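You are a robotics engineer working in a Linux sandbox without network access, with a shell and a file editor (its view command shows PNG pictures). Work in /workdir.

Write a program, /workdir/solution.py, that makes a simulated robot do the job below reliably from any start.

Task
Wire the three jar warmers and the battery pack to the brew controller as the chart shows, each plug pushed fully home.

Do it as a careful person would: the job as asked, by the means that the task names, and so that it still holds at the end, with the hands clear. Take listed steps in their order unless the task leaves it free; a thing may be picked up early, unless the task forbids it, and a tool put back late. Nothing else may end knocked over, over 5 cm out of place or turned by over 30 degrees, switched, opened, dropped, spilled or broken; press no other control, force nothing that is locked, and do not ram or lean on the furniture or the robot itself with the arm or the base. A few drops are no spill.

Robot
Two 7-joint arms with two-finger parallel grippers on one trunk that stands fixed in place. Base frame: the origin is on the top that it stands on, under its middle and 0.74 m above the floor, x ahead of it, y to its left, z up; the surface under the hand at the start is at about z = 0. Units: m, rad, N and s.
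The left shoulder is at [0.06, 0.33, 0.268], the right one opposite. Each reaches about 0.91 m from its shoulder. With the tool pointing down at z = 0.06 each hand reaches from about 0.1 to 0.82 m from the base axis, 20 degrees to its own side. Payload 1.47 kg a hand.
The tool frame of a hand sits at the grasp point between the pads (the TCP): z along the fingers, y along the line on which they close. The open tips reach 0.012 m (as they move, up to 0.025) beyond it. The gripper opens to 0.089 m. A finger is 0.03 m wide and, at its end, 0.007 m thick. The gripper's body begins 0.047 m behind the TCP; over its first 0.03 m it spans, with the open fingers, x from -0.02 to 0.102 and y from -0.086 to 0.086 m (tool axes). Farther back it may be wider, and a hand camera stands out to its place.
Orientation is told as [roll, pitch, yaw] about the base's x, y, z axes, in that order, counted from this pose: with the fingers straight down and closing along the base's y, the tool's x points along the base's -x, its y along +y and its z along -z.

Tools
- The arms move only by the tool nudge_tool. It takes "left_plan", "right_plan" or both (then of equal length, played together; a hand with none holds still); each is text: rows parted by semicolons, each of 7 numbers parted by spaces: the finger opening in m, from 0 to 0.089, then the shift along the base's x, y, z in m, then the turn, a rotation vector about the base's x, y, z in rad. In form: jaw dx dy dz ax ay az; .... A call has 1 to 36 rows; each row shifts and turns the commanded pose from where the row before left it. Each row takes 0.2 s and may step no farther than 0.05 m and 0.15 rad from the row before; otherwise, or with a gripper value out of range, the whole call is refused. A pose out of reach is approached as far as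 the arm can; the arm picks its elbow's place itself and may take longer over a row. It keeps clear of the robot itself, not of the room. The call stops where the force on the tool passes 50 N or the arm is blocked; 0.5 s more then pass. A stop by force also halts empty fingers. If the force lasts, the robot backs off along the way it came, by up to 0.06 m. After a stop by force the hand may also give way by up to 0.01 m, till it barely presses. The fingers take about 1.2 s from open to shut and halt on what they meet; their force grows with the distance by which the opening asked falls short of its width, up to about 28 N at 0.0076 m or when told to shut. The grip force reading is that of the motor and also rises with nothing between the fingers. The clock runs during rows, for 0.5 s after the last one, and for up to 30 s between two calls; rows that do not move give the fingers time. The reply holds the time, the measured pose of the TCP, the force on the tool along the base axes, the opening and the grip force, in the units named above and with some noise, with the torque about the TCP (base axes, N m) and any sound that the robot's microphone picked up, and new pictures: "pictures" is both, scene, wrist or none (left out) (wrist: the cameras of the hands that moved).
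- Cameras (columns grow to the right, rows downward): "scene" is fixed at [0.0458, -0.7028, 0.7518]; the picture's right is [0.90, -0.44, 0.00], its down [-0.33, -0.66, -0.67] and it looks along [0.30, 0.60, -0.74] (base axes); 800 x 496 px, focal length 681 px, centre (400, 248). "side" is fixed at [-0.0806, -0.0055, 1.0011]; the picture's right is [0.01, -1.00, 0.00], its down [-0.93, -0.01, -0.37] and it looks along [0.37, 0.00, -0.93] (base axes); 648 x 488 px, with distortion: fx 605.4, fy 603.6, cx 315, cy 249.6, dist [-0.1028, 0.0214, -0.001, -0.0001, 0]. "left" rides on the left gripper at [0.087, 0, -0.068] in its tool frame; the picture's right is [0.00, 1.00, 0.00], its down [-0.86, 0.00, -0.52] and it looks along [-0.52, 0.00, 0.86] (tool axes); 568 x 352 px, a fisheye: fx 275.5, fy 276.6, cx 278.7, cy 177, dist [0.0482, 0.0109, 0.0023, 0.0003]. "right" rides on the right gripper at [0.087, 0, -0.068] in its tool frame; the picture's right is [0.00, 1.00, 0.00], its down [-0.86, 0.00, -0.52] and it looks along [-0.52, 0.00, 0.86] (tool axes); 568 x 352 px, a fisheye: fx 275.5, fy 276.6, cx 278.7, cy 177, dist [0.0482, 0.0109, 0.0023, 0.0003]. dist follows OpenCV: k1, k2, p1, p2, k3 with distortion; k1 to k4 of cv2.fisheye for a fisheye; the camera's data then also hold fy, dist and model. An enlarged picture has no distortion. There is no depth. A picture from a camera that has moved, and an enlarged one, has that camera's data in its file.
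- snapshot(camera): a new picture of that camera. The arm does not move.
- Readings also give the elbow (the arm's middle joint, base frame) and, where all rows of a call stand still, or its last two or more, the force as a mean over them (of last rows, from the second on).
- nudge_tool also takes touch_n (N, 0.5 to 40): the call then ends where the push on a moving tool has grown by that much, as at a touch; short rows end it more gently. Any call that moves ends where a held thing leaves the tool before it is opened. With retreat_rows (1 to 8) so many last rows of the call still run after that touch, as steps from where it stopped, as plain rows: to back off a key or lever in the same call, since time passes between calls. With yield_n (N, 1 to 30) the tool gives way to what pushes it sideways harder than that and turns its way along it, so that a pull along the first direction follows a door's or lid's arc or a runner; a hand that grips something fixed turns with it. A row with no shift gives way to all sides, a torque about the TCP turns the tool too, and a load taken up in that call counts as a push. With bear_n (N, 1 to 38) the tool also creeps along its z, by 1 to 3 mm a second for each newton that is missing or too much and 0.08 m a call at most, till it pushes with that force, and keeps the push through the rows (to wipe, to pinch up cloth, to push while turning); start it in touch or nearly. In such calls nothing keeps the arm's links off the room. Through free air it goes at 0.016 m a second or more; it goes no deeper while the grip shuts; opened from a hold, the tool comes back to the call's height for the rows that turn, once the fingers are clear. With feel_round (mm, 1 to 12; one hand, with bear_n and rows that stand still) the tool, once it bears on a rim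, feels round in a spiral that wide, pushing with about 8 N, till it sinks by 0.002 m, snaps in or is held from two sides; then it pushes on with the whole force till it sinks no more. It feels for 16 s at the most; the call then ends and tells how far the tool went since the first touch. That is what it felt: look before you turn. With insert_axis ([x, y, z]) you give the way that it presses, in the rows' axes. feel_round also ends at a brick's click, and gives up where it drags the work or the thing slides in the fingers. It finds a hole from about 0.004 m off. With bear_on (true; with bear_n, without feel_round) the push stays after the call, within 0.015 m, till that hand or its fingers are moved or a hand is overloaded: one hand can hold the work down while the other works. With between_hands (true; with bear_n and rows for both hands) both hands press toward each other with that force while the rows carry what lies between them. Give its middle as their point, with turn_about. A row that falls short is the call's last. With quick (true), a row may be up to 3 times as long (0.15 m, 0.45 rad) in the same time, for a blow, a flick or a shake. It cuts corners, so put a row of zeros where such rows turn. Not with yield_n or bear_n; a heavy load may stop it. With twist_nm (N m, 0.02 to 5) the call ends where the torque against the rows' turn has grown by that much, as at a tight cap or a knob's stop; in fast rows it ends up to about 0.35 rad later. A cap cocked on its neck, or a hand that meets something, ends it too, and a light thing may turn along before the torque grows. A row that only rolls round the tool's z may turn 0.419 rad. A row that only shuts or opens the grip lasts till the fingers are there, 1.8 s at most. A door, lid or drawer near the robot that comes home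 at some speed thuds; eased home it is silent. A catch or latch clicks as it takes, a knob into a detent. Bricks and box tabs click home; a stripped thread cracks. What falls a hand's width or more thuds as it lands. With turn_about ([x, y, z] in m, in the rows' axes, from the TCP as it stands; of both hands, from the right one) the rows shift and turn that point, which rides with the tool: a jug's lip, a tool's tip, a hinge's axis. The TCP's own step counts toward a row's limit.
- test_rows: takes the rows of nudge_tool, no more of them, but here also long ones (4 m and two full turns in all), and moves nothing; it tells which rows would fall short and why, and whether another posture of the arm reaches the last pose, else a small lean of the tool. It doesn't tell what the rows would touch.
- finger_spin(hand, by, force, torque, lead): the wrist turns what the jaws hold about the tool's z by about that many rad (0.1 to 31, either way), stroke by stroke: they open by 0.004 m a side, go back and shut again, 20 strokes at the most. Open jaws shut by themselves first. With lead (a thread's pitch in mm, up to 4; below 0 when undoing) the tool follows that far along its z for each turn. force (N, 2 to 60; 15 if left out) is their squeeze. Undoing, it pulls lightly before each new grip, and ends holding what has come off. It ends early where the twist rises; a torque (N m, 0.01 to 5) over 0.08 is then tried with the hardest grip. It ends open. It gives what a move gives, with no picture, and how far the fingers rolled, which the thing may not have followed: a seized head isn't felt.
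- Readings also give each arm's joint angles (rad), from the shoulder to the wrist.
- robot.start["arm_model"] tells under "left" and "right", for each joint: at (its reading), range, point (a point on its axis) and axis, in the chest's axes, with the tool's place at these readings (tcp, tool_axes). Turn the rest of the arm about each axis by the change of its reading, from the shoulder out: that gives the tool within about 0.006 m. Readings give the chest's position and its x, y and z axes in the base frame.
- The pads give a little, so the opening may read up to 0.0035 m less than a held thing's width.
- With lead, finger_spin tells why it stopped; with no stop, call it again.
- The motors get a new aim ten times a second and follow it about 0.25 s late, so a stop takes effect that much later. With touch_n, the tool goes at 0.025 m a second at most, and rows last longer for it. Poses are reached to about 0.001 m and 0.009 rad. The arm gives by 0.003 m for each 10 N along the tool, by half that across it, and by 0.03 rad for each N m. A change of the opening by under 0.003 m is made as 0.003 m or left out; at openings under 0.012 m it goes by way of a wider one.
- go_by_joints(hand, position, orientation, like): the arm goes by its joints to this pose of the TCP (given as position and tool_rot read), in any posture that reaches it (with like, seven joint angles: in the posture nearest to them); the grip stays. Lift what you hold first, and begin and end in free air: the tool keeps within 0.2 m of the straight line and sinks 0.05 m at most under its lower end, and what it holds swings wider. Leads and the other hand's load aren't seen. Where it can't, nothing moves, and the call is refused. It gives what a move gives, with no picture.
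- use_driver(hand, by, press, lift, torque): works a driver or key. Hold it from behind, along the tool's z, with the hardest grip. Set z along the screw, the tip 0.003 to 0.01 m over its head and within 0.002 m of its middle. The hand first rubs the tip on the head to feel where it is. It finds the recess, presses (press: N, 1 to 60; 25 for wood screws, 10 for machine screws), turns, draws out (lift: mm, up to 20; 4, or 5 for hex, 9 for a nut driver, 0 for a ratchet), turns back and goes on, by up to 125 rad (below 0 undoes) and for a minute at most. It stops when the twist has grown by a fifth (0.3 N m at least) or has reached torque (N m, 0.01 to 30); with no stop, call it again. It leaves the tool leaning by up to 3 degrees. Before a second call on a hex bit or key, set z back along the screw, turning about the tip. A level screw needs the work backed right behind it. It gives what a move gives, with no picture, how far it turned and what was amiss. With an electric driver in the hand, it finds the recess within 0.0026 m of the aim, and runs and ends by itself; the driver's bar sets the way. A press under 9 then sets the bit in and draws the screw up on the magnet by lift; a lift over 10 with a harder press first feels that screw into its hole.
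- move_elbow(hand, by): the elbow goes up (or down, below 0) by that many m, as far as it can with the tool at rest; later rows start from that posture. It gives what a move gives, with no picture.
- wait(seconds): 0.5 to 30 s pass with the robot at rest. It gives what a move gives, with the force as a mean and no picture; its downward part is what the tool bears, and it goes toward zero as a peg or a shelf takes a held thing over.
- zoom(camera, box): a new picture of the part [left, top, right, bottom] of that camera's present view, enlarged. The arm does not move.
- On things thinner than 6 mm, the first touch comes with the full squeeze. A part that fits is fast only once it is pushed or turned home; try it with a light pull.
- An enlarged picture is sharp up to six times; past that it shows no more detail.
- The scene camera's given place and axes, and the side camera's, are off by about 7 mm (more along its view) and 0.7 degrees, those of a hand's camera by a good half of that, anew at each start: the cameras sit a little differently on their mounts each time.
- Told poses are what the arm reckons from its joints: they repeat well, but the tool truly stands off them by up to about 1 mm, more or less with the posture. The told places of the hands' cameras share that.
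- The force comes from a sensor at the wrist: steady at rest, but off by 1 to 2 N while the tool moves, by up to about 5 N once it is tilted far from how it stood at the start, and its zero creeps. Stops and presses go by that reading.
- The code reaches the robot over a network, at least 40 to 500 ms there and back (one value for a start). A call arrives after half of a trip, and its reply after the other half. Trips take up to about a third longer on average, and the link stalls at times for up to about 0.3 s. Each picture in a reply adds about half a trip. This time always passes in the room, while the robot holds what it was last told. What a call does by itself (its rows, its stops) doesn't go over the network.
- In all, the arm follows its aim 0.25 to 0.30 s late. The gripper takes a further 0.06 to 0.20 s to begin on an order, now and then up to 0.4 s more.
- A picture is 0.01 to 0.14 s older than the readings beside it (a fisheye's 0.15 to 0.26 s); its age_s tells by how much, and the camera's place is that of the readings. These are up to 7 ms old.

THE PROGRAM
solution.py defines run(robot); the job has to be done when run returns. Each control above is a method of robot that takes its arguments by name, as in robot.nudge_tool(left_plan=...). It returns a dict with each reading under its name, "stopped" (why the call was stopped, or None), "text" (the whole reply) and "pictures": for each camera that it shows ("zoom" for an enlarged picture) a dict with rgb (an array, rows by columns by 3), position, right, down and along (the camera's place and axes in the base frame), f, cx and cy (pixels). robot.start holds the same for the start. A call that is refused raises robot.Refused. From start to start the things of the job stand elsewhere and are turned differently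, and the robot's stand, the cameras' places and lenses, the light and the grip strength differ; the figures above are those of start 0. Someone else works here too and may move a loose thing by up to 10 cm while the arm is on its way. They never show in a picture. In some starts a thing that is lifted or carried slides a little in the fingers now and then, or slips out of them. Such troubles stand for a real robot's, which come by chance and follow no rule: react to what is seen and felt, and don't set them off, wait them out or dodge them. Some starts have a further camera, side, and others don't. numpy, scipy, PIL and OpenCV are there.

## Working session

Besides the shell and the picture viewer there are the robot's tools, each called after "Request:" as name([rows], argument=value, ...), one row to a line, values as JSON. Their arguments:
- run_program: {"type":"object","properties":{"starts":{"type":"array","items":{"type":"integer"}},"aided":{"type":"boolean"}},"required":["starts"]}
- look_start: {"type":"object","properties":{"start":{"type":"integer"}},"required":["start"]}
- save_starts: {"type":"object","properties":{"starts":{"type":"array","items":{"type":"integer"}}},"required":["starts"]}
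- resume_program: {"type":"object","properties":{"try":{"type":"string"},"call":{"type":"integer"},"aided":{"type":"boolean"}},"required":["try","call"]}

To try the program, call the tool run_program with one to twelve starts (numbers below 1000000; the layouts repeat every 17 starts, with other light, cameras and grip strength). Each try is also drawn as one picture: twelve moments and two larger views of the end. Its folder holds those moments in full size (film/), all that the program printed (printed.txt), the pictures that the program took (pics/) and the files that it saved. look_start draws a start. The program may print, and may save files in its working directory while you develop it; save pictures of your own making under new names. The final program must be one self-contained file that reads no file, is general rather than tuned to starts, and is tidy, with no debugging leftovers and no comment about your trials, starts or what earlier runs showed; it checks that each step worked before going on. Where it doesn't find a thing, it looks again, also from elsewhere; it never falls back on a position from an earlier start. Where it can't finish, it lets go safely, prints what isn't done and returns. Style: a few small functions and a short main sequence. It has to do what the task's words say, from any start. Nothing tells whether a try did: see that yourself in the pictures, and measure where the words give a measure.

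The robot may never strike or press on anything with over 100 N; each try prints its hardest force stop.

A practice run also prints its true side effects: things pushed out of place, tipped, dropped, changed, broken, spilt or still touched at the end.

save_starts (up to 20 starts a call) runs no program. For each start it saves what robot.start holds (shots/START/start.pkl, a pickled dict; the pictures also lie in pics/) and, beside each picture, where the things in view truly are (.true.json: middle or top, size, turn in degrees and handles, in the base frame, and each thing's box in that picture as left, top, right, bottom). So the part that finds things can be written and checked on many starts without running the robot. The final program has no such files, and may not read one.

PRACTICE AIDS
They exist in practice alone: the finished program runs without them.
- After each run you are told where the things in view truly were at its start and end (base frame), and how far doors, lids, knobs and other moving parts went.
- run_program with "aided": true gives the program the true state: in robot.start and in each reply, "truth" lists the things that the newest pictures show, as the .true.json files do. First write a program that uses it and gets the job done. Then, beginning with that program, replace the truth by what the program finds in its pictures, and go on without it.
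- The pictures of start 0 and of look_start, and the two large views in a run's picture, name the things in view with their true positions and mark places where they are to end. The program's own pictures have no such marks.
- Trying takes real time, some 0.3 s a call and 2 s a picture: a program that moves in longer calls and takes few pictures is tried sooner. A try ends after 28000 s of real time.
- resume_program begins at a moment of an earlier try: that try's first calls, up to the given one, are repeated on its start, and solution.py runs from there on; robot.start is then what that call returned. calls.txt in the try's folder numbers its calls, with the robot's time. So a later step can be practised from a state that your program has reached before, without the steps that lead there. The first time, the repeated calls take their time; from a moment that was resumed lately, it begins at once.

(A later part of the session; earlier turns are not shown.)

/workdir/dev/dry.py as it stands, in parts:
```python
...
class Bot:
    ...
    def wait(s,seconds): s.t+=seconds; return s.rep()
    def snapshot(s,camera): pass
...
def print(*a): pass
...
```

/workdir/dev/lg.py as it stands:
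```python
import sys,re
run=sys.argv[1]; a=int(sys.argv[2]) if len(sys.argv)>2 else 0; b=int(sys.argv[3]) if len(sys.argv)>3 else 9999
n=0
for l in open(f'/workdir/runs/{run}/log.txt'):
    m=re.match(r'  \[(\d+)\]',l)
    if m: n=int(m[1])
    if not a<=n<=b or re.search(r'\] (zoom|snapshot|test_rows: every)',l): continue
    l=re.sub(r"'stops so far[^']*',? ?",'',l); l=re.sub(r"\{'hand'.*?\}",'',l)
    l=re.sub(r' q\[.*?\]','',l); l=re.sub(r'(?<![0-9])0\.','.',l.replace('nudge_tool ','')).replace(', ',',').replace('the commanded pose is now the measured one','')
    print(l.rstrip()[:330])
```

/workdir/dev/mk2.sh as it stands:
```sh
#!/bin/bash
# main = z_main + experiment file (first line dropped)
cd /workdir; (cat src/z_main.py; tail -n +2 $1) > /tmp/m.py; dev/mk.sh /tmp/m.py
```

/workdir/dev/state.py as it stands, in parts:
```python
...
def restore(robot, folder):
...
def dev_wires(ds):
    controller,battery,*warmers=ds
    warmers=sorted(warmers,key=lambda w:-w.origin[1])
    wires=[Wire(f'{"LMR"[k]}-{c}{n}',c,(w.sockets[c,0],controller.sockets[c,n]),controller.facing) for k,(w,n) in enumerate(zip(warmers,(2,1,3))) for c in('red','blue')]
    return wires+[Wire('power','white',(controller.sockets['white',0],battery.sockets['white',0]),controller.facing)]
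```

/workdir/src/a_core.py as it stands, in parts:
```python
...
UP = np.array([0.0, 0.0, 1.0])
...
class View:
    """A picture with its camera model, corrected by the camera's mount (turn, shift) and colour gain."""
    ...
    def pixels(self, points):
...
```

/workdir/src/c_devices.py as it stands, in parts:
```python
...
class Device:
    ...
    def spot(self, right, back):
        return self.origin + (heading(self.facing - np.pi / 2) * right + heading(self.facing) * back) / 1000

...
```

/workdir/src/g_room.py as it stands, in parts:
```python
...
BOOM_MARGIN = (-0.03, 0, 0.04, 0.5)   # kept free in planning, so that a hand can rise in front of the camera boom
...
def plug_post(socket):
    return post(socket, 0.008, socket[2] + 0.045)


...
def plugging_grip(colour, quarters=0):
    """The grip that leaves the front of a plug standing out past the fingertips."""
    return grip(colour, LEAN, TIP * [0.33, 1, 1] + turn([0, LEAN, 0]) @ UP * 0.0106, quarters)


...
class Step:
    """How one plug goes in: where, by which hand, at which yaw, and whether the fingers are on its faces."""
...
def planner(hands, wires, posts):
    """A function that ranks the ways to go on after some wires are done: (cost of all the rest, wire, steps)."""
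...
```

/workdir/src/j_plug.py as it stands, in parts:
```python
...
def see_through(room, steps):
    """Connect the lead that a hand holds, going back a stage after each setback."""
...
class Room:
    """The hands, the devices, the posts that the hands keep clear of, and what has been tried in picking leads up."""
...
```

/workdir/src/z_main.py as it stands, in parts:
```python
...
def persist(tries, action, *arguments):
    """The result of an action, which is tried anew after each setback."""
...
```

```bash
cd /workdir && cat dev/e17.py; grep -n "WIRE\|TROUBLE" runs/032_start120/log.txt | head -12; python dev/lg.py 032_start120 600 622 | cut -c1-220; sed -n 608,614p runs/032_start120/calls.txt | cut -c1-150
```

```text
exec(open('/workdir/src/z_main.py').read())
_wd=withdraw
def shot(room):
    r=room.hands[0].robot; c=View(r.start['pictures']['scene']); x,y=c.pixels(room.devices[0].spot(190,0)+UP*0.06)
    x,y=np.clip(x,130,670),np.clip(y,130,366); r.zoom(camera='scene',box=[int(x-130),int(y-130),int(x+130),int(y+130)])
def withdraw(room,hand):
    shot(room); rep=_wd(room,hand); shot(room); return rep
def run(robot):
    left, right = Hand(robot, "left"), Hand(robot, "right")
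    left.other, right.other = right, left
    cross=abs(robot.start['left_position'][0]-0.4942)<0.002 and abs(robot.start['left_position'][1]-0.1164)<0.002
    room, wires = look_round([left, right])
    ranking = planner(room.hands, wires, list(room.posts))
    for hand in room.hands: hand.rest()
    w=wires[-1]
    opts=ranking(frozenset(wires[:-1])) if room.devices[0].origin[1]>-0.1 else [o for o in ranking(frozenset()) if o[1] is w]
    if cross: opts=[(0,w,[Step(w.sockets[1],left,np.radians(270),1),Step(w.sockets[0],right,np.radians(-90),1)])]
    lay_wire(room, opts)
41:WIRE red lead 1 [('right', -5, 0), ('left', 0, 0)] picker right call 39
176:WIRE blue lead 1 [('left', 0, 0), ('right', 0, 0)] picker left call 141
311:WIRE red lead 3 [('left', 0, 0), ('right', 0, 0)] picker left call 243
457:WIRE blue lead 3 [('left', 0, 0), ('right', -5, 0)] picker left call 351
607:WIRE blue lead 2 [('right', 0, 0), ('left', 0, 0)] picker right call 461
755:WIRE red lead 2 [('left', 5, 0), ('right', 0, 0)] picker left call 570
981:TROUBLE a plug would not go home 719
1225:TROUBLE a plug would not go home 870
1451:TROUBLE a plug would not go home 1012
1683:TROUBLE a plug would not go home 1157
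1690:TROUBLE2 the lead has to be taken up anew 1163
1714:TROUBLE2 the lead has moved 1186
  [600] t=1275.6 R p[.3298,.0388,.5677] r[.0,1.045,-1.573] f[2.2,.4,1.8] m[-.32,.19,.25] w.0127/27.2
  [601] t=1276.4 L p[.258,-.014,.3426] r[-.005,-.419,.201] f[-.6,.1,.3] m[-.01,-.05,-.01] w.0887/.1
  [603] t=1279.5 L p[.2697,.0406,.3418] r[.004,-.419,-.598] f[-.8,-.2,.4] m[.03,-.09,.04] w.0887/.1
CATCH left red call 604 fit .98 front [.3586 .0192 .2461] way [ .2317  .0409 -.9719] truth None
ANGLES [-.1396 -.9489  .631 ]
  [605] t=1287.2 L p[.3079,-.0121,.2752] r[-.138,-.948,.63] f[-.8,.3,.7] m[-.06,.01,-.07] w.0445/.0
  [606] t=1289.0 L p[.3402,.011,.2747] r[-.136,-.948,.628] f[-.8,.2,.5] m[-.04,-.01,-.06] w.0445/.2
  [607] t=1290.6 L p[.34,.0113,.2745] r[-.146,-.953,.637] f[-1.0,.4,.6] m[-.06,.0,-.09] w.0131/27.4
GRIP caught left red call 608 width .0131 truth None
  [609] t=1294.4 L p[.3756,.0903,.2351] r[.001,-.726,.089] f[-.8,.0,.3] m[.0,-.05,-.01] w.0131/27.9 R p[.4656,.0881,.4683] r[.005,1.051,-1.566] f[2.1,.5,1.6] m[-.29,.18,.26] w.0127/28.0
  [610] t=1298.0 L p[.3753,.0905,.0814] r[.0,-.724,.089] f[-.9,-.1,.4] m[.01,-.04,.0] w.0131/27.5 R p[.4655,.0886,.3134] r[.003,1.051,-1.567] f[2.4,.6,1.6] m[-.28,.19,.3] w.0127/27.8
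  [611] t=1299.5 L p[.3761,.09,.0809] r[-.005,-.732,.094] f[-.9,.3,.4] m[-.03,-.05,-.04] w.0131/27.9
GRIP hover left red call 612 width .0131 truth None ('front-socket',[.5,-.7,21.4])
  [613] t=1303.0 L p[.3763,.0896,.0682] r[-.005,-.728,.098] f[-.3,.0,2.5] m[-.08,.09,.0] w.0131/28.3 {'touch_n': 7} ["stopped in row 14 (left hand): the force on the tool changed by as much as was asked; the commanded po
  level [-.0264 -.0011 -.0003]
  [614] t=1303.8 L p[.375,.0912,.0707] r[.005,-.729,.093] f[-.9,.0,1.0] m[-.03,-.02,-.01] w.0131/27.6
  [615] t=1306.4 L p[.4105,.0904,.0716] r[.002,-.738,.087] f[-.8,.3,.4] m[-.04,-.04,-.03] w.0131/27.8
  [616] t=1307.8 L p[.4031,.0905,.0716] r[-.002,-.726,.091] f[-.7,.2,.3] m[-.01,-.05,-.02] w.0131/27.9
  [617] t=1309.7 L p[.4029,.0892,.0673] r[-.007,-.726,.091] f[-1.1,-2.2,.6] m[-.14,.01,-.06] w.0131/27.6 {'touch_n': 7} ["stopped in row 6 (left hand): the force on the tool changed by as much as was asked; the commanded
  touched [ .0001 -.0017 -.0013]
  [618] t=1319.8 L p[.4009,.0889,.06] r[-.012,-.778,.101] f[-1.2,.3,1.7] m[-.06,-.03,-.06] w.0127/27.6 {'bear_n': 12,'feel_round': 6,'insert_axis': [0,0,-1]} ['the left tool went since the first touch: [-.0019,-.0002,-.0
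  felt [ .0003 -.0019 -.0078] [-.012 -.778  .101] True
  [619] t=1321.3 L p[.4025,.0888,.0608] r[.003,-.736,.091] f[-1.5,.1,4.8] m[-.02,-.04,-.02] w.0127/27.5 {'touch_n': 25}
  pushed [ .0001 -.0017 -.0076] [-.6 -.2  4.4] .04176452292694126 -.736 False
  [620] t=1322.3 L p[.4024,.0888,.0608] r[.003,-.736,.093] f[-4.5,1.6,13.4] m[.03,-.08,-.02] w.0127/27.6
  pushed [-.     -.0016 -.0076] [-3.6  1.3 13. ] -.006983437823531271 -.736 False
  [621] t=1323.3 L p[.4023,.0888,.0605] r[.002,-.74,.092] f[-5.1,2.1,18.9] m[.02,-.07,-.02] w.0127/27.5
  pushed [ .0001 -.0017 -.0079] [-4.2  1.8 18.5] .05710162924066388 -.74 False
  [622] t=1324.3 L p[.4024,.0889,.0589] r[-.002,-.743,.096] f[-4.0,1.0,20.6] m[.0,-.18,-.02] w.0127/28.2  ['heard: snap']
  pushed [ .0003 -.0017 -.0094] [-3.1  .7 20.2] .015980010578057115 -.7430000000000001 True
608 1290.7 s zoom
609 1294.4 s nudge_tool
610 1298.0 s nudge_tool
611 1299.5 s nudge_tool
612 1299.6 s zoom
613 1303.0 s nudge_tool
614 1303.8 s nudge_tool
```

```bash
cd /workdir && grep -n "WIRE\|TROUBLE" runs/032_start124/log.txt | head -12; python dev/lg.py 032_start124 592 606 | cut -c1-220; python dev/lg.py 032_start122 616 630 | cut -c1-220
```

```text
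41:WIRE red lead 1 [('right', 0, 0), ('left', 0, 0)] picker right call 39
170:WIRE blue lead 1 [('left', 0, 0), ('right', 0, 0)] picker left call 138
308:WIRE red lead 3 [('left', 0, 0), ('right', 0, 0)] picker left call 242
441:WIRE blue lead 3 [('left', 0, 0), ('right', -10, 0)] picker left call 344
583:WIRE blue lead 2 [('right', 5, 0), ('left', 0, 0)] picker right call 450
727:WIRE red lead 2 [('left', 0, 0), ('right', 0, 0)] picker left call 557
985:TROUBLE a plug would not go home 721
1107:WIRE power lead [('left', 0, 0), ('right', -180, 0)] picker right call 810
  [592] t=1304.0 L p[.3032,.0161,.2694] r[-.435,-.721,-.208] f[-.2,.1,1.4] m[.07,.07,.01] w.0448/.1
  [593] t=1305.8 L p[.3431,.0089,.2697] r[-.438,-.724,-.196] f[.0,.3,1.1] m[.03,.07,-.02] w.0448/.0
  [594] t=1307.5 L p[.3431,.0088,.2698] r[-.438,-.724,-.196] f[.1,.1,1.0] m[.04,.07,-.02] w.0131/28.0
GRIP caught left red call 595 width .0131 truth None
  [596] t=1311.3 L p[.3243,.0912,.2368] r[-.004,-.729,.004] f[.1,.3,1.5] m[-.06,.14,-.03] w.0131/27.9 R p[.4141,.0891,.4705] r[.006,1.051,-1.564] f[.0,-1.4,.8] m[.0,.0,.0] w.0128/27.9
  [597] t=1315.8 L p[.3238,.0922,.0808] r[-.002,-.729,.011] f[.0,-.2,1.1] m[.0,.09,.02] w.0131/28.4 R p[.414,.09,.3152] r[-.007,1.044,-1.576] f[.2,-1.0,.8] m[-.03,.0,.02] w.0128/27.8
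  [598] t=1317.4 L p[.3249,.0916,.0807] r[-.002,-.729,.011] f[.0,-.1,1.3] m[-.01,.1,.01] w.0131/28.1
GRIP hover left red call 599 width .0131 truth None ('front-socket',[.4,-.2,20.5])
  [600] t=1321.0 L p[.3255,.0913,.0702] r[-.005,-.728,.014] f[1.2,.1,3.9] m[-.17,.25,.03] w.0131/27.7 {'touch_n': 7} ["stopped in row 14 (left hand): the force on the tool changed by as much as was asked; the commanded p
  level [-.026  -.0006  .0009]
  [601] t=1321.8 L p[.3238,.0925,.0728] r[.002,-.731,.0] f[.6,.0,2.2] m[-.08,.15,.01] w.0131/28.0
  [602] t=1324.5 L p[.3588,.0919,.0728] r[.004,-.733,-.001] f[.1,.3,1.2] m[-.07,.1,-.03] w.0131/28.1
  [603] t=1326.0 L p[.3514,.0917,.0733] r[.004,-.733,.007] f[.1,.1,1.7] m[-.03,.15,.0] w.0131/28.4
  [604] t=1328.5 L p[.3522,.0909,.0658] r[.004,-.728,.003] f[.2,-.3,1.5] m[-.12,.1,-.05] w.0128/28.5 {'touch_n': 7} ["stopped in row 10 (left hand): the force on the tool changed by as much as was asked; the commanded po
  touched [ .0007 -.0008 -.0035]
  pushed [ .0007 -.0008 -.0035] [ .2 -.2  .2] .011295429345423807 -.728 False
  [605] t=1329.6 L p[.3521,.091,.0657] r[.0,-.729,.005] f[-1.0,-1.2,5.8] m[-.15,.11,-.07] w.0128/28.5
  pushed [ .0006 -.0008 -.0035] [-1.  -1.1  4.5] .027165735218305908 -.7289999999999999 False
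  [606] t=1330.6 L p[.3518,.0908,.0648] r[.005,-.732,.003] f[-2.7,1.6,10.6] m[-.01,.11,-.01] w.0128/27.9
  pushed [ .0005 -.0008 -.0044] [-2.7  1.7  9.3] .01974704766842946 -.732 False
  [616] t=1432.3 L p[.3023,-.0283,.0644] r[-.01,-.737,.014] f[-1.8,2.0,17.7] m[.02,-.07,-.02] w.0129/28.0
  pushed [ .0001 -.0008 -.0037] [-1.9  1.7 17.1] .04828722723231522 -.7370000000000001 False
  [617] t=1433.5 L p[.3018,-.0282,.0604] r[-.009,-.736,.01] f[-.8,1.4,13.8] m[-.01,-.14,-.03] w.0129/27.7  ['heard: snap']
  pushed [-.0005 -.0008 -.0078] [-.9  1.1 13.2] -.03257751702166706 -.7359999999999998 True
  [618] t=1434.7 L p[.3016,-.0282,.0601] r[-.01,-.742,.014] f[.7,1.7,17.3] m[.0,-.27,-.05] w.0129/28.2
  pushed [-.0004 -.0007 -.008 ] [ .6  1.4 16.7] -.04975592576398768 -.742 True
  [619] t=1435.9 L p[.3016,-.0283,.0601] r[-.009,-.742,.012] f[-2.4,2.4,23.4] m[.13,-.27,.01] w.0129/28.0
  pushed [-.0004 -.0008 -.008 ] [-2.5  2.1 22.8] -.09673953688832386 -.742 True
  [620] t=1437.0 L p[.3016,-.0281,.0601] r[-.011,-.74,.009] f[3.1,-3.0,5.5] m[-.05,-.3,-.05] w.0129/27.7 {'touch_n': 40}
  [621] t=1438.0 L p[.3018,-.0282,.0602] r[-.007,-.737,.007] f[2.3,-2.3,.8] m[-.07,-.17,-.07] w.0129/28.2 {'touch_n': 40}
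  [622] t=1439.0 L p[.3019,-.0283,.0602] r[-.005,-.733,.005] f[-.5,-1.4,2.3] m[-.03,-.11,-.04] w.0129/28.0 {'touch_n': 40}
  eased [-.0005 -.0008 -.008 ] [-.6 -1.7  1.7] .09999999999999593
GRIP pressed left red call 623 width .0129 truth None ('front-socket',[-.5,-.7,1.0])
  [624] t=1441.0 L p[.3015,-.0271,.0592] r[-.002,-.724,.003] f[.4,.0,.3] m[-.03,.05,-.02] w.0189/.1
  [625] t=1443.0 L p[.3021,-.0274,.1089] r[-.004,-.723,.004] f[-.5,-.4,-1.6] m[-.02,.0,-.06] w.0192/.7
  [626] t=1445.8 L p[.2842,.0153,.1771] r[-.009,-.687,-.051] f[.5,-9.2,-5.8] m[-.12,.29,-.28] w.0183/.0  ['stopped in row 10 (left hand): the force on the tool passed its limit at 62 N (the readings are from after the st
TROUBLE the left hand fell short of its goal (stopped in row 10 (left hand): the force on the tool passed its limit at 62 N (the readings are from after the stop); ) 626
  [628] t=1448.8 L p[.2817,.0101,.1712] r[-.019,-.672,-.068] f[.5,-15.3,-16.2] m[-.4,.41,-.39] w.0528/.0
  [629] t=1451.2 L p[.2476,.0212,.2279] r[-.002,-.705,-.038] f[.0,.2,-.3] m[-.05,-.02,-.02] w.0552/.1
the left hand fell short of its goal (None)
  [630] t=1457.9 R p[.2658,.037,.2292] r[.005,-.043,-.585] f[.0,-1.8,-.2] m[.01,-.16,-.02] w.0132/28.1  ['right hand out of reach,approached as far as the arm can: row 29 (row 29: the arm would meet the other arm; short 
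TROUBLE the right hand fell short of its goal (stopped in row 30 (right hand): the force on the tool passed its limit at 52 N (the readings are from after the stop) (hand on the other arm); ) 630
```

```bash
cd /workdir && cat > dev/e18.py <<'E'
#
CASES=[ # left position, folder, done, wire, steps (hand, yaw), seated
 ((.3756,.0903),'032_start120',['M-red1','M-blue1','R-red3','R-blue3','L-blue2'],'L-red2',[(0,5),(1,0)],0),
 ((.3243,.0912),'032_start124',['M-red1','M-blue1','R-red3','R-blue3','L-blue2'],'L-red2',[(0,0),(1,0)],0),
 ((.3019,-.0283),'032_start122',['M-blue1','R-red3','R-blue3','L-blue2','L-red2'],'M-red1',[(0,0),(1,-5)],1)]
def shot(room):
    r=room.hands[0].robot; c=View(r.snapshot(camera='scene')['pictures']['scene']); x,y=c.pixels(room.devices[0].spot(0,70)+UP*0.06)
    x,y=np.clip(x,130,670),np.clip(y,130,366); r.zoom(camera='scene',box=[int(x-130),int(y-130),int(x+130),int(y+130)])
def run(robot):
    p=np.array(robot.wait(seconds=0.5)['left_position'][:2])
    _,folder,names,name,how,seated=min(CASES,key=lambda c:np.linalg.norm(p-c[0]))
    hands,ds,S=restore(robot,folder); wires=dev_wires(ds); room=Room(hands,ds)
    ranking=planner(hands,wires,room.posts+[BOOM_MARGIN])
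    done=frozenset(w for w in wires if w.name in names); wire=[w for w in wires if w.name==name][0]
    room.posts+=[plug_post(s) for w in done for s in w.sockets]
    steps=[Step(wire.sockets[k],hands[h],np.radians(y),0) for k,(h,y) in enumerate(how)]
    for h in hands: h.held=plugging_grip(wire.colour); h.jaw=0
    if seated:
        global press_home
        real=press_home
        def press_home(room,step):
            return (step.hand.held,step.hand.position,step.hand.angles) if step is steps[0] and not seen and not seen.append(1) else real(room,step)
        seen=[]
    see_through(room,steps); done|={wire}; shot(room)
    while len(done)<7: done|={persist(10,lay_wire,room,ranking(done))}
    print('STANDING',[w.name for w in persist(3,standing,room,done)]); shot(room)
E
dev/mk2.sh dev/e18.py
```

```text
1485 solution.py
```

Request:
resume_program(try="032_start120", call=609, aided=true)

```text
start 120: the program ran to its end; ended at 1819 s after 249 calls; force stops 0; side effects: none; picture: runs/033_start120/film.png
truly, at the start (base frame, m): red lead middle [0.239, 0.213, 0.003]; red plug middle [0.183, 0.136, 0.007], turned 162.0 degrees; red plug middle [0.218, 0.113, 0.007], turned 156.0 degrees; red lead middle [0.42, -0.379, 0.004]; red plug middle [0.428, -0.278, 0.007], turned 165.0 degrees; red plug middle [0.468, -0.293, 0.007], turned 166.0 degrees; red lead middle [0.439, 0.266, 0.003]; red plug middle [0.418, 0.169, 0.007], turned -180.0 degrees; red plug middle [0.458, 0.169, 0.007], turned 180.0 degrees; blue lead middle [0.536, -0.393, 0.003]; blue plug middle [0.511, -0.297, 0.007], turned 179.0 degrees; blue plug middle [0.552, -0.29, 0.007], turned -179.0 degrees; blue lead middle [0.275, 0.259, 0.004]; blue plug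 middle [0.259, 0.158, 0.007], turned -177.0 degrees; blue plug middle [0.3, 0.161, 0.007], turned -178.0 degrees; blue lead middle [0.502, 0.328, 0.003]
truly, at the end (base frame, m): red lead middle [0.366, -0.094, 0.111]; red plug middle [0.319, -0.011, 0.046], turned 0.0 degrees; red plug middle [0.415, -0.146, 0.042], turned 91.0 degrees; red lead middle [0.398, 0.045, 0.058]; red plug middle [0.32, 0.054, 0.046], turned 2.0 degrees; red plug middle [0.415, -0.028, 0.042], turned -95.0 degrees; red lead middle [0.35, 0.088, 0.12]; red plug middle [0.415, 0.091, 0.045], turned 95.0 degrees; red plug middle [0.319, 0.021, 0.046], turned 5.0 degrees; blue lead middle [0.393, -0.047, 0.105]; blue plug middle [0.415, 0.046, 0.04], turned -90.0 degrees; blue plug middle [0.319, -0.08, 0.044], turned 1.0 degrees; blue lead middle [0.394, -0.051, 0.127]; blue plug middle [0.319, -0.048, 0.044], turned -1.0 degrees; blue plug middle [0.415, -0.072, 0.04], turned 92.0 degrees; blue lead middle [0.389, -0.112, 0.105]
```

```bash
cd /workdir && python dev/lg.py 033_start120 1 75 | cut -c1-200
```

```text
  [1] t=1295.4 wait {'seconds': .5}
  [2] t=1296.5 wait {'seconds': .5}
  [5] t=1300.5 L p[.3754,.0902,.2353] r[.002,-.726,.089] f[-.9,.1,.4] m[-.01,-.04,-.02] w.0131/27.8 R p[.4656,.0883,.4682] r[.003,1.051,-1.566] f[2.4,.5,1.7] m[-.28,.2,.29] w.0127/28.0
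  [6] t=1304.1 L p[.3753,.0916,.0809] r[-.003,-.731,.084] f[-.7,.1,.5] m[.0,-.03,-.01] w.0131/27.5 R p[.466,.0883,.3137] r[-.004,1.046,-1.579] f[2.3,.7,1.9] m[-.33,.2,.28] w.0127/27.7
  [7] t=1305.7 L p[.376,.0901,.081] r[-.005,-.731,.094] f[-.9,.2,.6] m[-.02,-.04,-.02] w.0131/27.9
GRIP hover left red call 8 width .0131 truth ([-1.0,-.2,1.5],(96.0,0)) ('front-socket',[.4,-.6,21.5])
  [9] t=1309.2 L p[.3767,.0901,.0679] r[-.005,-.724,.089] f[-.3,.0,2.5] m[-.06,.08,.01] w.0131/28.1 {'touch_n': 7} ["stopped in row 14 (left hand): the force on the tool changed by as much as was aske
  level [-.0262 -.0008 -.0007]
  [10] t=1310.5 L p[.3748,.0908,.071] r[.005,-.733,.084] f[-.8,.2,1.3] m[-.07,-.01,-.02] w.0131/28.0 {'touch_n': 15}
  [11] t=1312.6 L p[.4105,.091,.0703] r[.007,-.735,.082] f[-.7,.3,.1] m[-.02,-.07,-.03] w.0131/28.0 {'touch_n': 15}
  [12] t=1314.0 L p[.4028,.0902,.0705] r[-.005,-.73,.091] f[-.7,.4,.4] m[-.03,-.04,-.05] w.0131/27.8 {'touch_n': 15}
  [13] t=1316.7 L p[.4028,.0893,.063] r[-.005,-.73,.091] f[.4,-.6,.3] m[-.07,-.09,-.05] w.0131/28.0 {'touch_n': 7} ["stopped in row 11 (left hand): the force on the tool changed by as much as was aske
  touched [ .0002 -.0015 -.0055]
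  pushed [ .0002 -.0015 -.0055] [ 1.3 -.8 -.3] .0016158709503533621 -.73 False
  [14] t=1317.7 L p[.4028,.0895,.0627] r[-.011,-.73,.092] f[-4.3,-.3,8.1] m[-.02,-.02,-.01] w.0131/28.1
  pushed [ .0002 -.0015 -.0058] [-3.4 -.5  7.5] -.025249246422492714 -.73 False
  [15] t=1318.7 L p[.4026,.0894,.0615] r[-.009,-.735,.094] f[-2.4,.7,11.0] m[-.06,-.13,-.05] w.0131/27.7
  pushed [ .0002 -.0015 -.007 ] [-1.5  .5 10.4] -.008827411063982764 -.7349999999999999 False
  [16] t=1319.8 L p[.4025,.089,.0606] r[-.01,-.737,.094] f[-4.8,1.4,17.4] m[-.04,-.13,-.02] w.0131/28.4
  pushed [ .0002 -.0019 -.0078] [-3.9  1.2 16.8] -.021413448796503594 -.7370000000000001 False
  [17] t=1320.8 L p[.4025,.0895,.0601] r[-.016,-.74,.099] f[-5.7,1.2,22.7] m[-.07,-.17,.0] w.0131/27.6
  pushed [ .0003 -.0016 -.0083] [-4.8  1.  22.1] -.023253087164006696 -.7400000000000002 False
  [18] t=1321.8 L p[.4025,.0897,.0597] r[-.019,-.743,.103] f[-8.5,2.3,31.4] m[-.07,-.19,.03] w.0131/28.5  ['heard: snap']
  pushed [ .0005 -.0014 -.0086] [-7.6  2.1 30.8] -.033718714582083996 -.7429999999999999 True
  [19] t=1322.6 L p[.4023,.0896,.0604] r[-.016,-.745,.099] f[4.7,-1.6,6.1] m[-.17,-.3,-.05] w.0131/28.1 {'touch_n': 40}
  [20] t=1323.4 L p[.4025,.0896,.0606] r[-.014,-.74,.098] f[3.3,-1.2,4.5] m[-.14,-.27,-.04] w.0131/27.9 {'touch_n': 40}
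  eased [ .0003 -.0014 -.0078] [ 4.2 -1.4  3.9] 3.1228192353224546
  [21] t=1325.1 L p[.4022,.0894,.0607] r[-.016,-.742,.1] f[-.9,.5,.5] m[-.05,-.05,-.07] w.0188/.1
  [22] t=1325.9 L p[.3998,.0904,.0571] r[-.007,-.73,.092] f[-.7,.0,.8] m[-.02,-.01,-.02] w.0188/.4
  [23] t=1327.1 L p[.3997,.0893,.0573] r[-.012,-.729,.096] f[-.4,-2.1,.5] m[-.14,-.06,-.05] w.0131/27.6
  pushed [-.0029 -.0017 -.0112] [. . .] .0 -.7290000000000001 True
  [24] t=1328.0 L p[.3997,.0892,.0572] r[-.012,-.731,.096] f[-5.3,-1.1,12.3] m[-.06,-.03,.0] w.0131/28.2
  pushed [-.0029 -.0018 -.0113] [-4.9  1.  11.8] -.022722849373786862 -.7309999999999999 True
  [25] t=1329.1 L p[.3996,.0893,.0568] r[-.016,-.737,.099] f[-5.4,-.6,16.2] m[-.06,-.07,-.02] w.0131/28.1
  pushed [-.0027 -.0018 -.0116] [-5.   1.5 15.7] -.0095443992671547 -.7370000000000001 True
  [26] t=1330.1 L p[.3995,.0893,.0566] r[-.016,-.74,.1] f[-4.7,-1.2,18.5] m[-.08,-.12,-.02] w.0131/27.1
  pushed [-.0027 -.0018 -.0118] [-4.3  .9 18. ] .001953910881168203 -.7400000000000002 True
  [27] t=1331.1 L p[.3993,.0893,.0564] r[-.021,-.743,.105] f[-4.6,-1.2,24.0] m[-.08,-.23,-.02] w.0131/27.8
  pushed [-.0027 -.0019 -.0119] [-4.2  .9 23.5] -.02668963905037405 -.7429999999999999 True
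  [28] t=1331.9 L p[.3993,.0892,.0566] r[-.016,-.743,.1] f[2.7,-2.3,7.8] m[-.12,-.27,-.06] w.0131/27.4 {'touch_n': 40}
  [29] t=1332.7 L p[.3994,.0893,.0567] r[-.016,-.738,.098] f[2.3,-3.3,4.7] m[-.17,-.19,-.07] w.0131/27.8 {'touch_n': 40}
  eased [-.0029 -.0018 -.0117] [ 2.7 -1.2  4.2] .710448164708076
GRIP pressed left red call 30 width .0131 truth ([2.5,-.2,5.7],(94.0,2)) ('front-socket',[-2.9,-1.7,-2.7])
  [31] t=1334.8 L p[.3995,.0893,.0569] r[-.016,-.738,.098] f[-.9,.1,.5] m[-.01,-.05,-.02] w.0188/.0
  [32] t=1336.6 L p[.3967,.0908,.1037] r[.002,-.731,.086] f[-.9,-.2,.5] m[.02,-.06,.0] w.0188/.0
  [33] t=1344.1 L p[.3364,.091,.2599] r[.0,-.735,.087] f[-.9,-.1,.4] m[.0,-.07,.0] w.0188/.1 {'touch_n': 8}
  [35] t=1351.2 L p[.3302,.3999,.3587] r[.0,.0,1.574] f[-.8,-.5,-.4] m[.07,-.1,.0] w.0188/.1
  [36] t=1352.0 go_by_joints L p[.3299,.4003,.3598] r[.0,.0,1.574] f[-.6,-.5,-.3] m[.08,-.07,.0] w.0188/.1
  [37] t=1359.9 R p[.2953,.0287,.1824] r[.002,-.569,-.145] f[.5,2.3,-.2] m[-.29,.09,-.2] w.0131/28.3
  [38] t=1362.8 R p[.2793,.0223,.1691] r[-.002,-.726,.004] f[1.1,2.3,.3] m[-.26,.19,-.24] w.0131/27.5
  [39] t=1365.5 R p[.2789,.0229,.0839] r[.007,-.729,-.004] f[.8,2.7,-.1] m[-.31,.11,-.28] w.0131/27.4
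  [40] t=1367.0 R p[.2788,.0229,.0839] r[.004,-.738,.0] f[1.1,2.4,.2] m[-.26,.17,-.25] w.0131/28.2
GRIP hover right red call 41 width .0131 truth ([.1,.0,.5],(.0,0)) ('front-socket',[.0,.4,20.8])
  [42] t=1370.6 R p[.2788,.0231,.0728] r[-.01,-.734,.002] f[.5,2.5,.9] m[-.33,.13,-.3] w.0131/28.2 {'touch_n': 7} ["stopped in row 14 (right hand): the force on the tool changed by as much as was aske
  level [-.0271  .0001  .0006]
  [43] t=1372.0 R p[.279,.0225,.0752] r[-.005,-.724,-.002] f[.5,2.2,-.1] m[-.24,.08,-.23] w.0131/27.4 {'touch_n': 15}
  [44] t=1374.0 R p[.3146,.0225,.0762] r[.005,-.728,.0] f[.7,2.4,-.3] m[-.27,.08,-.24] w.0127/28.1 {'touch_n': 15}
  [45] t=1375.4 R p[.3066,.0226,.0749] r[.005,-.73,.0] f[.4,2.7,-.5] m[-.3,.04,-.27] w.0127/28.3 {'touch_n': 15}
  [46] t=1376.7 R p[.3059,.0217,.0725] r[.005,-.728,.0] f[1.0,2.1,.2] m[-.32,.19,-.28] w.0127/27.4 {'touch_n': 7} ["stopped in row 4 (right hand): the force on the tool changed by as much as was asked
  touched [-.0002 -.0007  .0003]
  [47] t=1393.9 R p[.3044,.0208,.0673] r[.01,-.772,.035] f[12.5,3.3,7.3] m[-.17,-.42,-.22] w.0131/28.0 {'bear_n': 12,'feel_round': 6,'insert_axis': [0,0,-1]} ['the right tool went since the first touc
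  felt [ .0001 -.0009 -.0043] [ .01  -.772  .035] False
  [48] t=1395.5 R p[.3057,.0215,.0679] r[.004,-.73,-.005] f[13.5,3.9,7.1] m[-.25,-.5,-.24] w.0127/27.9 {'touch_n': 25}
  pushed [-.0004 -.001  -.0043] [12.4  1.5  6.9] -.06558773837618745 -.73 False
  [49] t=1396.5 R p[.3058,.0217,.0679] r[-.001,-.726,-.002] f[8.6,.8,14.1] m[-.38,-.35,-.3] w.0127/28.0
  pushed [-.0004 -.001  -.0044] [ 7.5 -1.6 13.9] -.030099549269890353 -.726 False
  [50] t=1397.5 R p[.3059,.0218,.0677] r[-.001,-.726,.0] f[6.1,-.8,19.0] m[-.43,-.3,-.32] w.0127/28.0
  pushed [-.0003 -.0009 -.0046] [ 5.  -3.2 18.8] -.021134918651085504 -.726 False
  [51] t=1398.5 R p[.3061,.022,.0635] r[.0,-.723,.0] f[5.2,.9,15.6] m[-.35,-.21,-.26] w.0127/27.9  ['heard: snap']
  pushed [-.0002 -.0006 -.0088] [ 4.1 -1.5 15.4] -.013898733993486116 -.7229999999999999 True
  [52] t=1399.5 R p[.306,.0221,.0635] r[-.002,-.724,.002] f[2.4,-1.4,22.2] m[-.42,-.25,-.3] w.0127/27.8
  pushed [-.0003 -.0006 -.0088] [ 1.3 -3.8 22. ] -.08576373189074254 -.7240000000000002 True
  [53] t=1400.5 R p[.306,.022,.0635] r[.0,-.726,.001] f[2.0,.8,21.6] m[-.42,-.26,-.29] w.0127/27.2
  pushed [-.0002 -.0006 -.0088] [ .9 -1.6 21.4] -.11820084864281576 -.726 True
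  [54] t=1401.5 R p[.306,.022,.0634] r[.0,-.726,.001] f[1.7,-.3,23.9] m[-.41,-.24,-.26] w.0127/27.6
  pushed [-.0002 -.0006 -.0089] [ .6 -2.7 23.7] -.08125230580603138 -.726 True
  [55] t=1402.3 R p[.306,.0219,.0635] r[.002,-.724,.004] f[3.6,3.8,13.8] m[-.34,-.31,-.23] w.0127/28.3 {'touch_n': 40}
  [56] t=1403.1 R p[.3062,.0218,.0636] r[.002,-.719,.005] f[3.6,6.3,9.0] m[-.28,-.2,-.22] w.0127/28.2 {'touch_n': 40}
  eased [-.0003 -.0007 -.0088] [2.5 3.9 8.8] 4.5518362326087445
  [57] t=1404.5 R p[.3062,.0218,.0635] r[.002,-.719,.007] f[1.0,2.4,.2] m[-.27,.14,-.25] w.0188/.1
  [58] t=1405.3 R p[.3049,.0196,.0612] r[.0,-.7,.007] f[2.5,5.2,3.8] m[-.26,.12,-.23] w.0188/.0
  [59] t=1406.9 R p[.3042,.0211,.0608] r[.002,-.698,.012] f[2.6,8.0,1.6] m[-.1,.11,-.15] w.0131/27.8
  pushed [-.0032 -.0013 -.0118] [. . .] .0 -.698 True
  [60] t=1407.9 R p[.3042,.0211,.0608] r[.003,-.698,.01] f[2.2,7.0,6.1] m[-.15,.13,-.14] w.0131/28.0
  pushed [-.0032 -.0013 -.0118] [-.4 -1.   4.5] .05579096903403158 -.698 True
  [61] t=1408.9 R p[.304,.0213,.0607] r[.002,-.705,.007] f[1.0,4.1,13.4] m[-.28,.11,-.13] w.0127/28.3
  pushed [-.0031 -.0012 -.0118] [-1.6 -3.9 11.8] .07419907154602383 -.7050000000000001 True
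  [62] t=1409.9 R p[.304,.0213,.0607] r[.002,-.707,.005] f[-.3,4.2,17.7] m[-.32,.13,-.18] w.0127/27.9
  pushed [-.003  -.0012 -.0118] [-2.9 -3.8 16.1] .09273443887613911 -.7069999999999999 True
  [63] t=1410.9 R p[.3039,.0213,.0606] r[.004,-.71,.005] f[1.2,3.7,21.3] m[-.36,.09,-.11] w.0127/27.4
  pushed [-.003  -.0011 -.0119] [-1.4 -4.3 19.7] .16175536199049786 -.71 True
  [64] t=1411.9 R p[.3038,.0213,.0606] r[.004,-.712,.005] f[.6,2.7,24.1] m[-.4,.12,-.12] w.0131/27.5
  pushed [-.003  -.0011 -.0118] [-2.  -5.3 22.5] .20262983236843113 -.7119999999999997 True
  [65] t=1412.7 R p[.3039,.0211,.0607] r[.012,-.708,.0] f[3.1,9.8,14.5] m[-.2,.11,-.18] w.0131/28.1 {'touch_n': 40}
  [66] t=1413.5 R p[.3039,.021,.0607] r[.014,-.707,.0] f[2.9,10.0,10.2] m[-.13,.06,-.19] w.0131/27.4 {'touch_n': 40}
  eased [-.0031 -.0011 -.0118] [.3 2.  8.6] .032649308530523224
GRIP pressed right red call 67 width .0131 truth ([2.5,.7,4.1],(1.0,1)) ('front-socket',[-2.9,-1.2,-2.8])
  [68] t=1415.1 R p[.3039,.0212,.0609] r[.012,-.707,.0] f[1.0,2.6,1.0] m[-.24,.16,-.21] w.0188/.0
  [69] t=1416.9 R p[.302,.0139,.1039] r[-.007,-.698,.012] f[.7,2.3,-.7] m[-.27,.16,-.24] w.0188/.1
TROUBLE the right hand fell short of its goal (None) 69
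  [71] t=1418.0 R p[.302,.014,.1036] r[-.007,-.698,.012] f[.6,2.4,-.3] m[-.3,.15,-.27] w.0249/.0
  [72] t=1419.8 R p[.303,.0145,.1544] r[-.007,-.698,.012] f[.5,2.1,.3] m[-.24,.1,-.21] w.0249/.2
  [73] t=1422.6 R p[.3028,.0146,.1736] r[-.006,-.003,.012] f[.3,-.2,.2] m[.02,.05,-.02] w.0249/.0
  [74] t=1427.0 R p[.2825,.0142,.2609] r[-.004,-.005,.012] f[.3,.4,.2] m[-.08,.06,-.02] w.0249/.0 {'touch_n': 8}
```

```bash
cd /workdir && grep -o "stopped in row 14[^]]*]" runs/033_start120/log.txt | head -1; cat dev/pl.py; python dev/pl.py 033; sed -n 64,120p old/src_ctx9a/j_plug.py
```

```text
stopped in row 14 (left hand): the force on the tool changed by as much as was asked; the commanded pose now lies on the row's line, as far along as the tool got"]
# one line per insertion attempt: pl.py RUNPREFIX [filter]
import sys,re,glob
def nums(s): return [float(x) for x in re.findall(r'-?\d+\.\d*(?:e[-+]?\d+)?',s)]
for d in sorted(glob.glob(f'/workdir/runs/{sys.argv[1]}*')):
    out=[];cur=None
    for l in open(d+'/log.txt'):
        if l.startswith('GRIP hover'):
            if cur: out.append(cur+' MISS')
            m=re.match(r'GRIP hover (\w+) (\w+) call (\d+) width (\S+) truth (.*?) \(\'front',l)
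            cur=f"{m[3]} {m[1][0]} {m[2][0]} {m[5].replace(' ','')}"
        elif l.startswith('  level'):
            v=nums(l); cur+=f" L({v[0]*1000:.0f},{v[1]*1000:.0f}){v[2]*1000:.1f}"
        elif l.startswith('  touched'):
            v=nums(l); cur+=f" T{v[2]*1000:.1f}"
        elif l.startswith('  felt'):
            v=nums(l); cur+=f" F({v[0]*1000:.1f},{v[1]*1000:.1f},{v[2]*1000:.1f}){'' if 'True' in l else 'x'}"
        elif l.startswith('  pushed'):
            v=nums(l); cur+=f" {v[2]*1000:.1f}/{v[5]:.0f}{'s' if 'True' in l else ''}"+(f"m{v[6]:.2f}" if abs(v[6])>0.09 else '')
        elif l.startswith('  eased'):
            cur+=" E%.2f"%float(l.split()[-1])
        elif l.startswith(('GRIP pressed','GRIP jammed')):
            m=re.search(r'truth (.*?) \(\'front',l); out.append(cur+(' OK ' if 'pressed' in l else ' JAM ')+m[1].replace(' ','')); cur=None
        elif l.startswith('TROUBLE'):
            if cur: out.append(cur+' FAIL'); cur=None
            out.append(l.strip())
        elif l.startswith(('Not done','All seven','Nothing')): out.append(l.strip())
        elif 'heard:' in l and re.search(r'heard: [a-z,\s]*(pop|thud)',l): out.append('   '+l.split()[0]+re.search(r"heard: [a-z, ]*",l)[0])
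    print('==',d[-10:],sum(' OK ' in o for o in out),'ok')
    for o in out:
        if len(sys.argv)>2 and sys.argv[2] in o or len(sys.argv)<3 and ' OK ' not in o: print(re.sub(r'(?<![0-9])0\.','.',o)[:420])
== 3_start120 4 ok
TROUBLE the right hand fell short of its goal (None) 69
    if tip(hand)[2] > hole[2] - 0.0025:
        reply = hand.go(seconds=1, bear_n=12, feel_round=reach, insert_axis=[0, 0, -1])
        print('  felt', tip(hand) - HOME[0], hand.angles, bool(reply["stopped"]))
        if "snap" not in reply["text"]:
            reply = hand.go(*tip_at(hand, tip(hand), angles), seconds=1, touch_n=25)
    return hole[2], "snap" in reply["text"]


def press_home(room, step):
    """Bring a held plug to its socket, feel it in and push it home; after a miss it comes in another way."""
    hand, pin, ways = step.hand, PIN[step.hand.held.colour], ways_in(room, step)
    hole, angles = step.socket.copy(), over_socket(step, 0)[1]
    HOME[0] = step.socket
    carry(step, ways[0])
    for attempt in range(6):
        way = ways[attempt % len(ways)]
        hand.go(*tip_at(hand, np.append((hole + way)[:2], tip(hand)[2]), angles), seconds=1)
        note_grip(hand, 'hover', step.socket + way)
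        zero = hand.load
        rim, snapped = find_hole(hand, hole, way, angles, min(6 + 3 * attempt, 12))
        if tip(hand)[2] < rim - 0.0015:
            home = push(hand, zero, snapped, 30 if attempt < 2 else 37) and tip(hand)[2] < rim - pin + 0.001
            note_grip(hand, 'pressed' if home else 'jammed', step.socket)
            if home:
                return hand.held, hand.position, hand.angles
            hole[:2], angles[1] = tip(hand)[:2], hand.angles[1]
        hand.go(hand.position + UP * 0.04, seconds=2, touch_n=40)
    hand.go(hand.position + UP * 0.06, touch_n=10)
    hand.held = None
    raise Trouble("a plug would not go home")


def over_socket(step, height):
    position, angles = upright(step.hand.held, step.socket, step.yaw)
    return position + UP * height, angles


def carry(step, shift):
    """Bring a plug down beside its socket; if the other hand holds the other end, it keeps the cord above."""
    hand, holder, swing = step.hand, step.hand.other, min(abs(step.yaw), 0.5)
    position, angles = over_socket(step, PIN[hand.held.colour] + 0.012)
    if holder.held:
        above = step.socket + [0.05, (0.04 + 0.02 * swing) * holder.side, -0.05 - 0.015 * swing]
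        for height in (0.155, 0):
            move([(hand, position + shift + UP * height, angles, None), (holder, *holding(holder, above + UP * height), None)],
                 seconds=3)
    else:
        hand.go(position + shift + UP * 0.085, angles, seconds=4)
        hand.go(position + shift, angles, seconds=2)


def unplug(hand, held, position, angles):
    """Take a plug out again, in the grip in which it went in."""
    hand.go(position + UP * 0.22, angles, BODY[held.colour][held.quarters()] + 0.01)
    hand.go(position + UP * 0.05, angles, seconds=2)
    hand.go(position, angles, seconds=2, touch_n=10)
    hand.grip(held)
```

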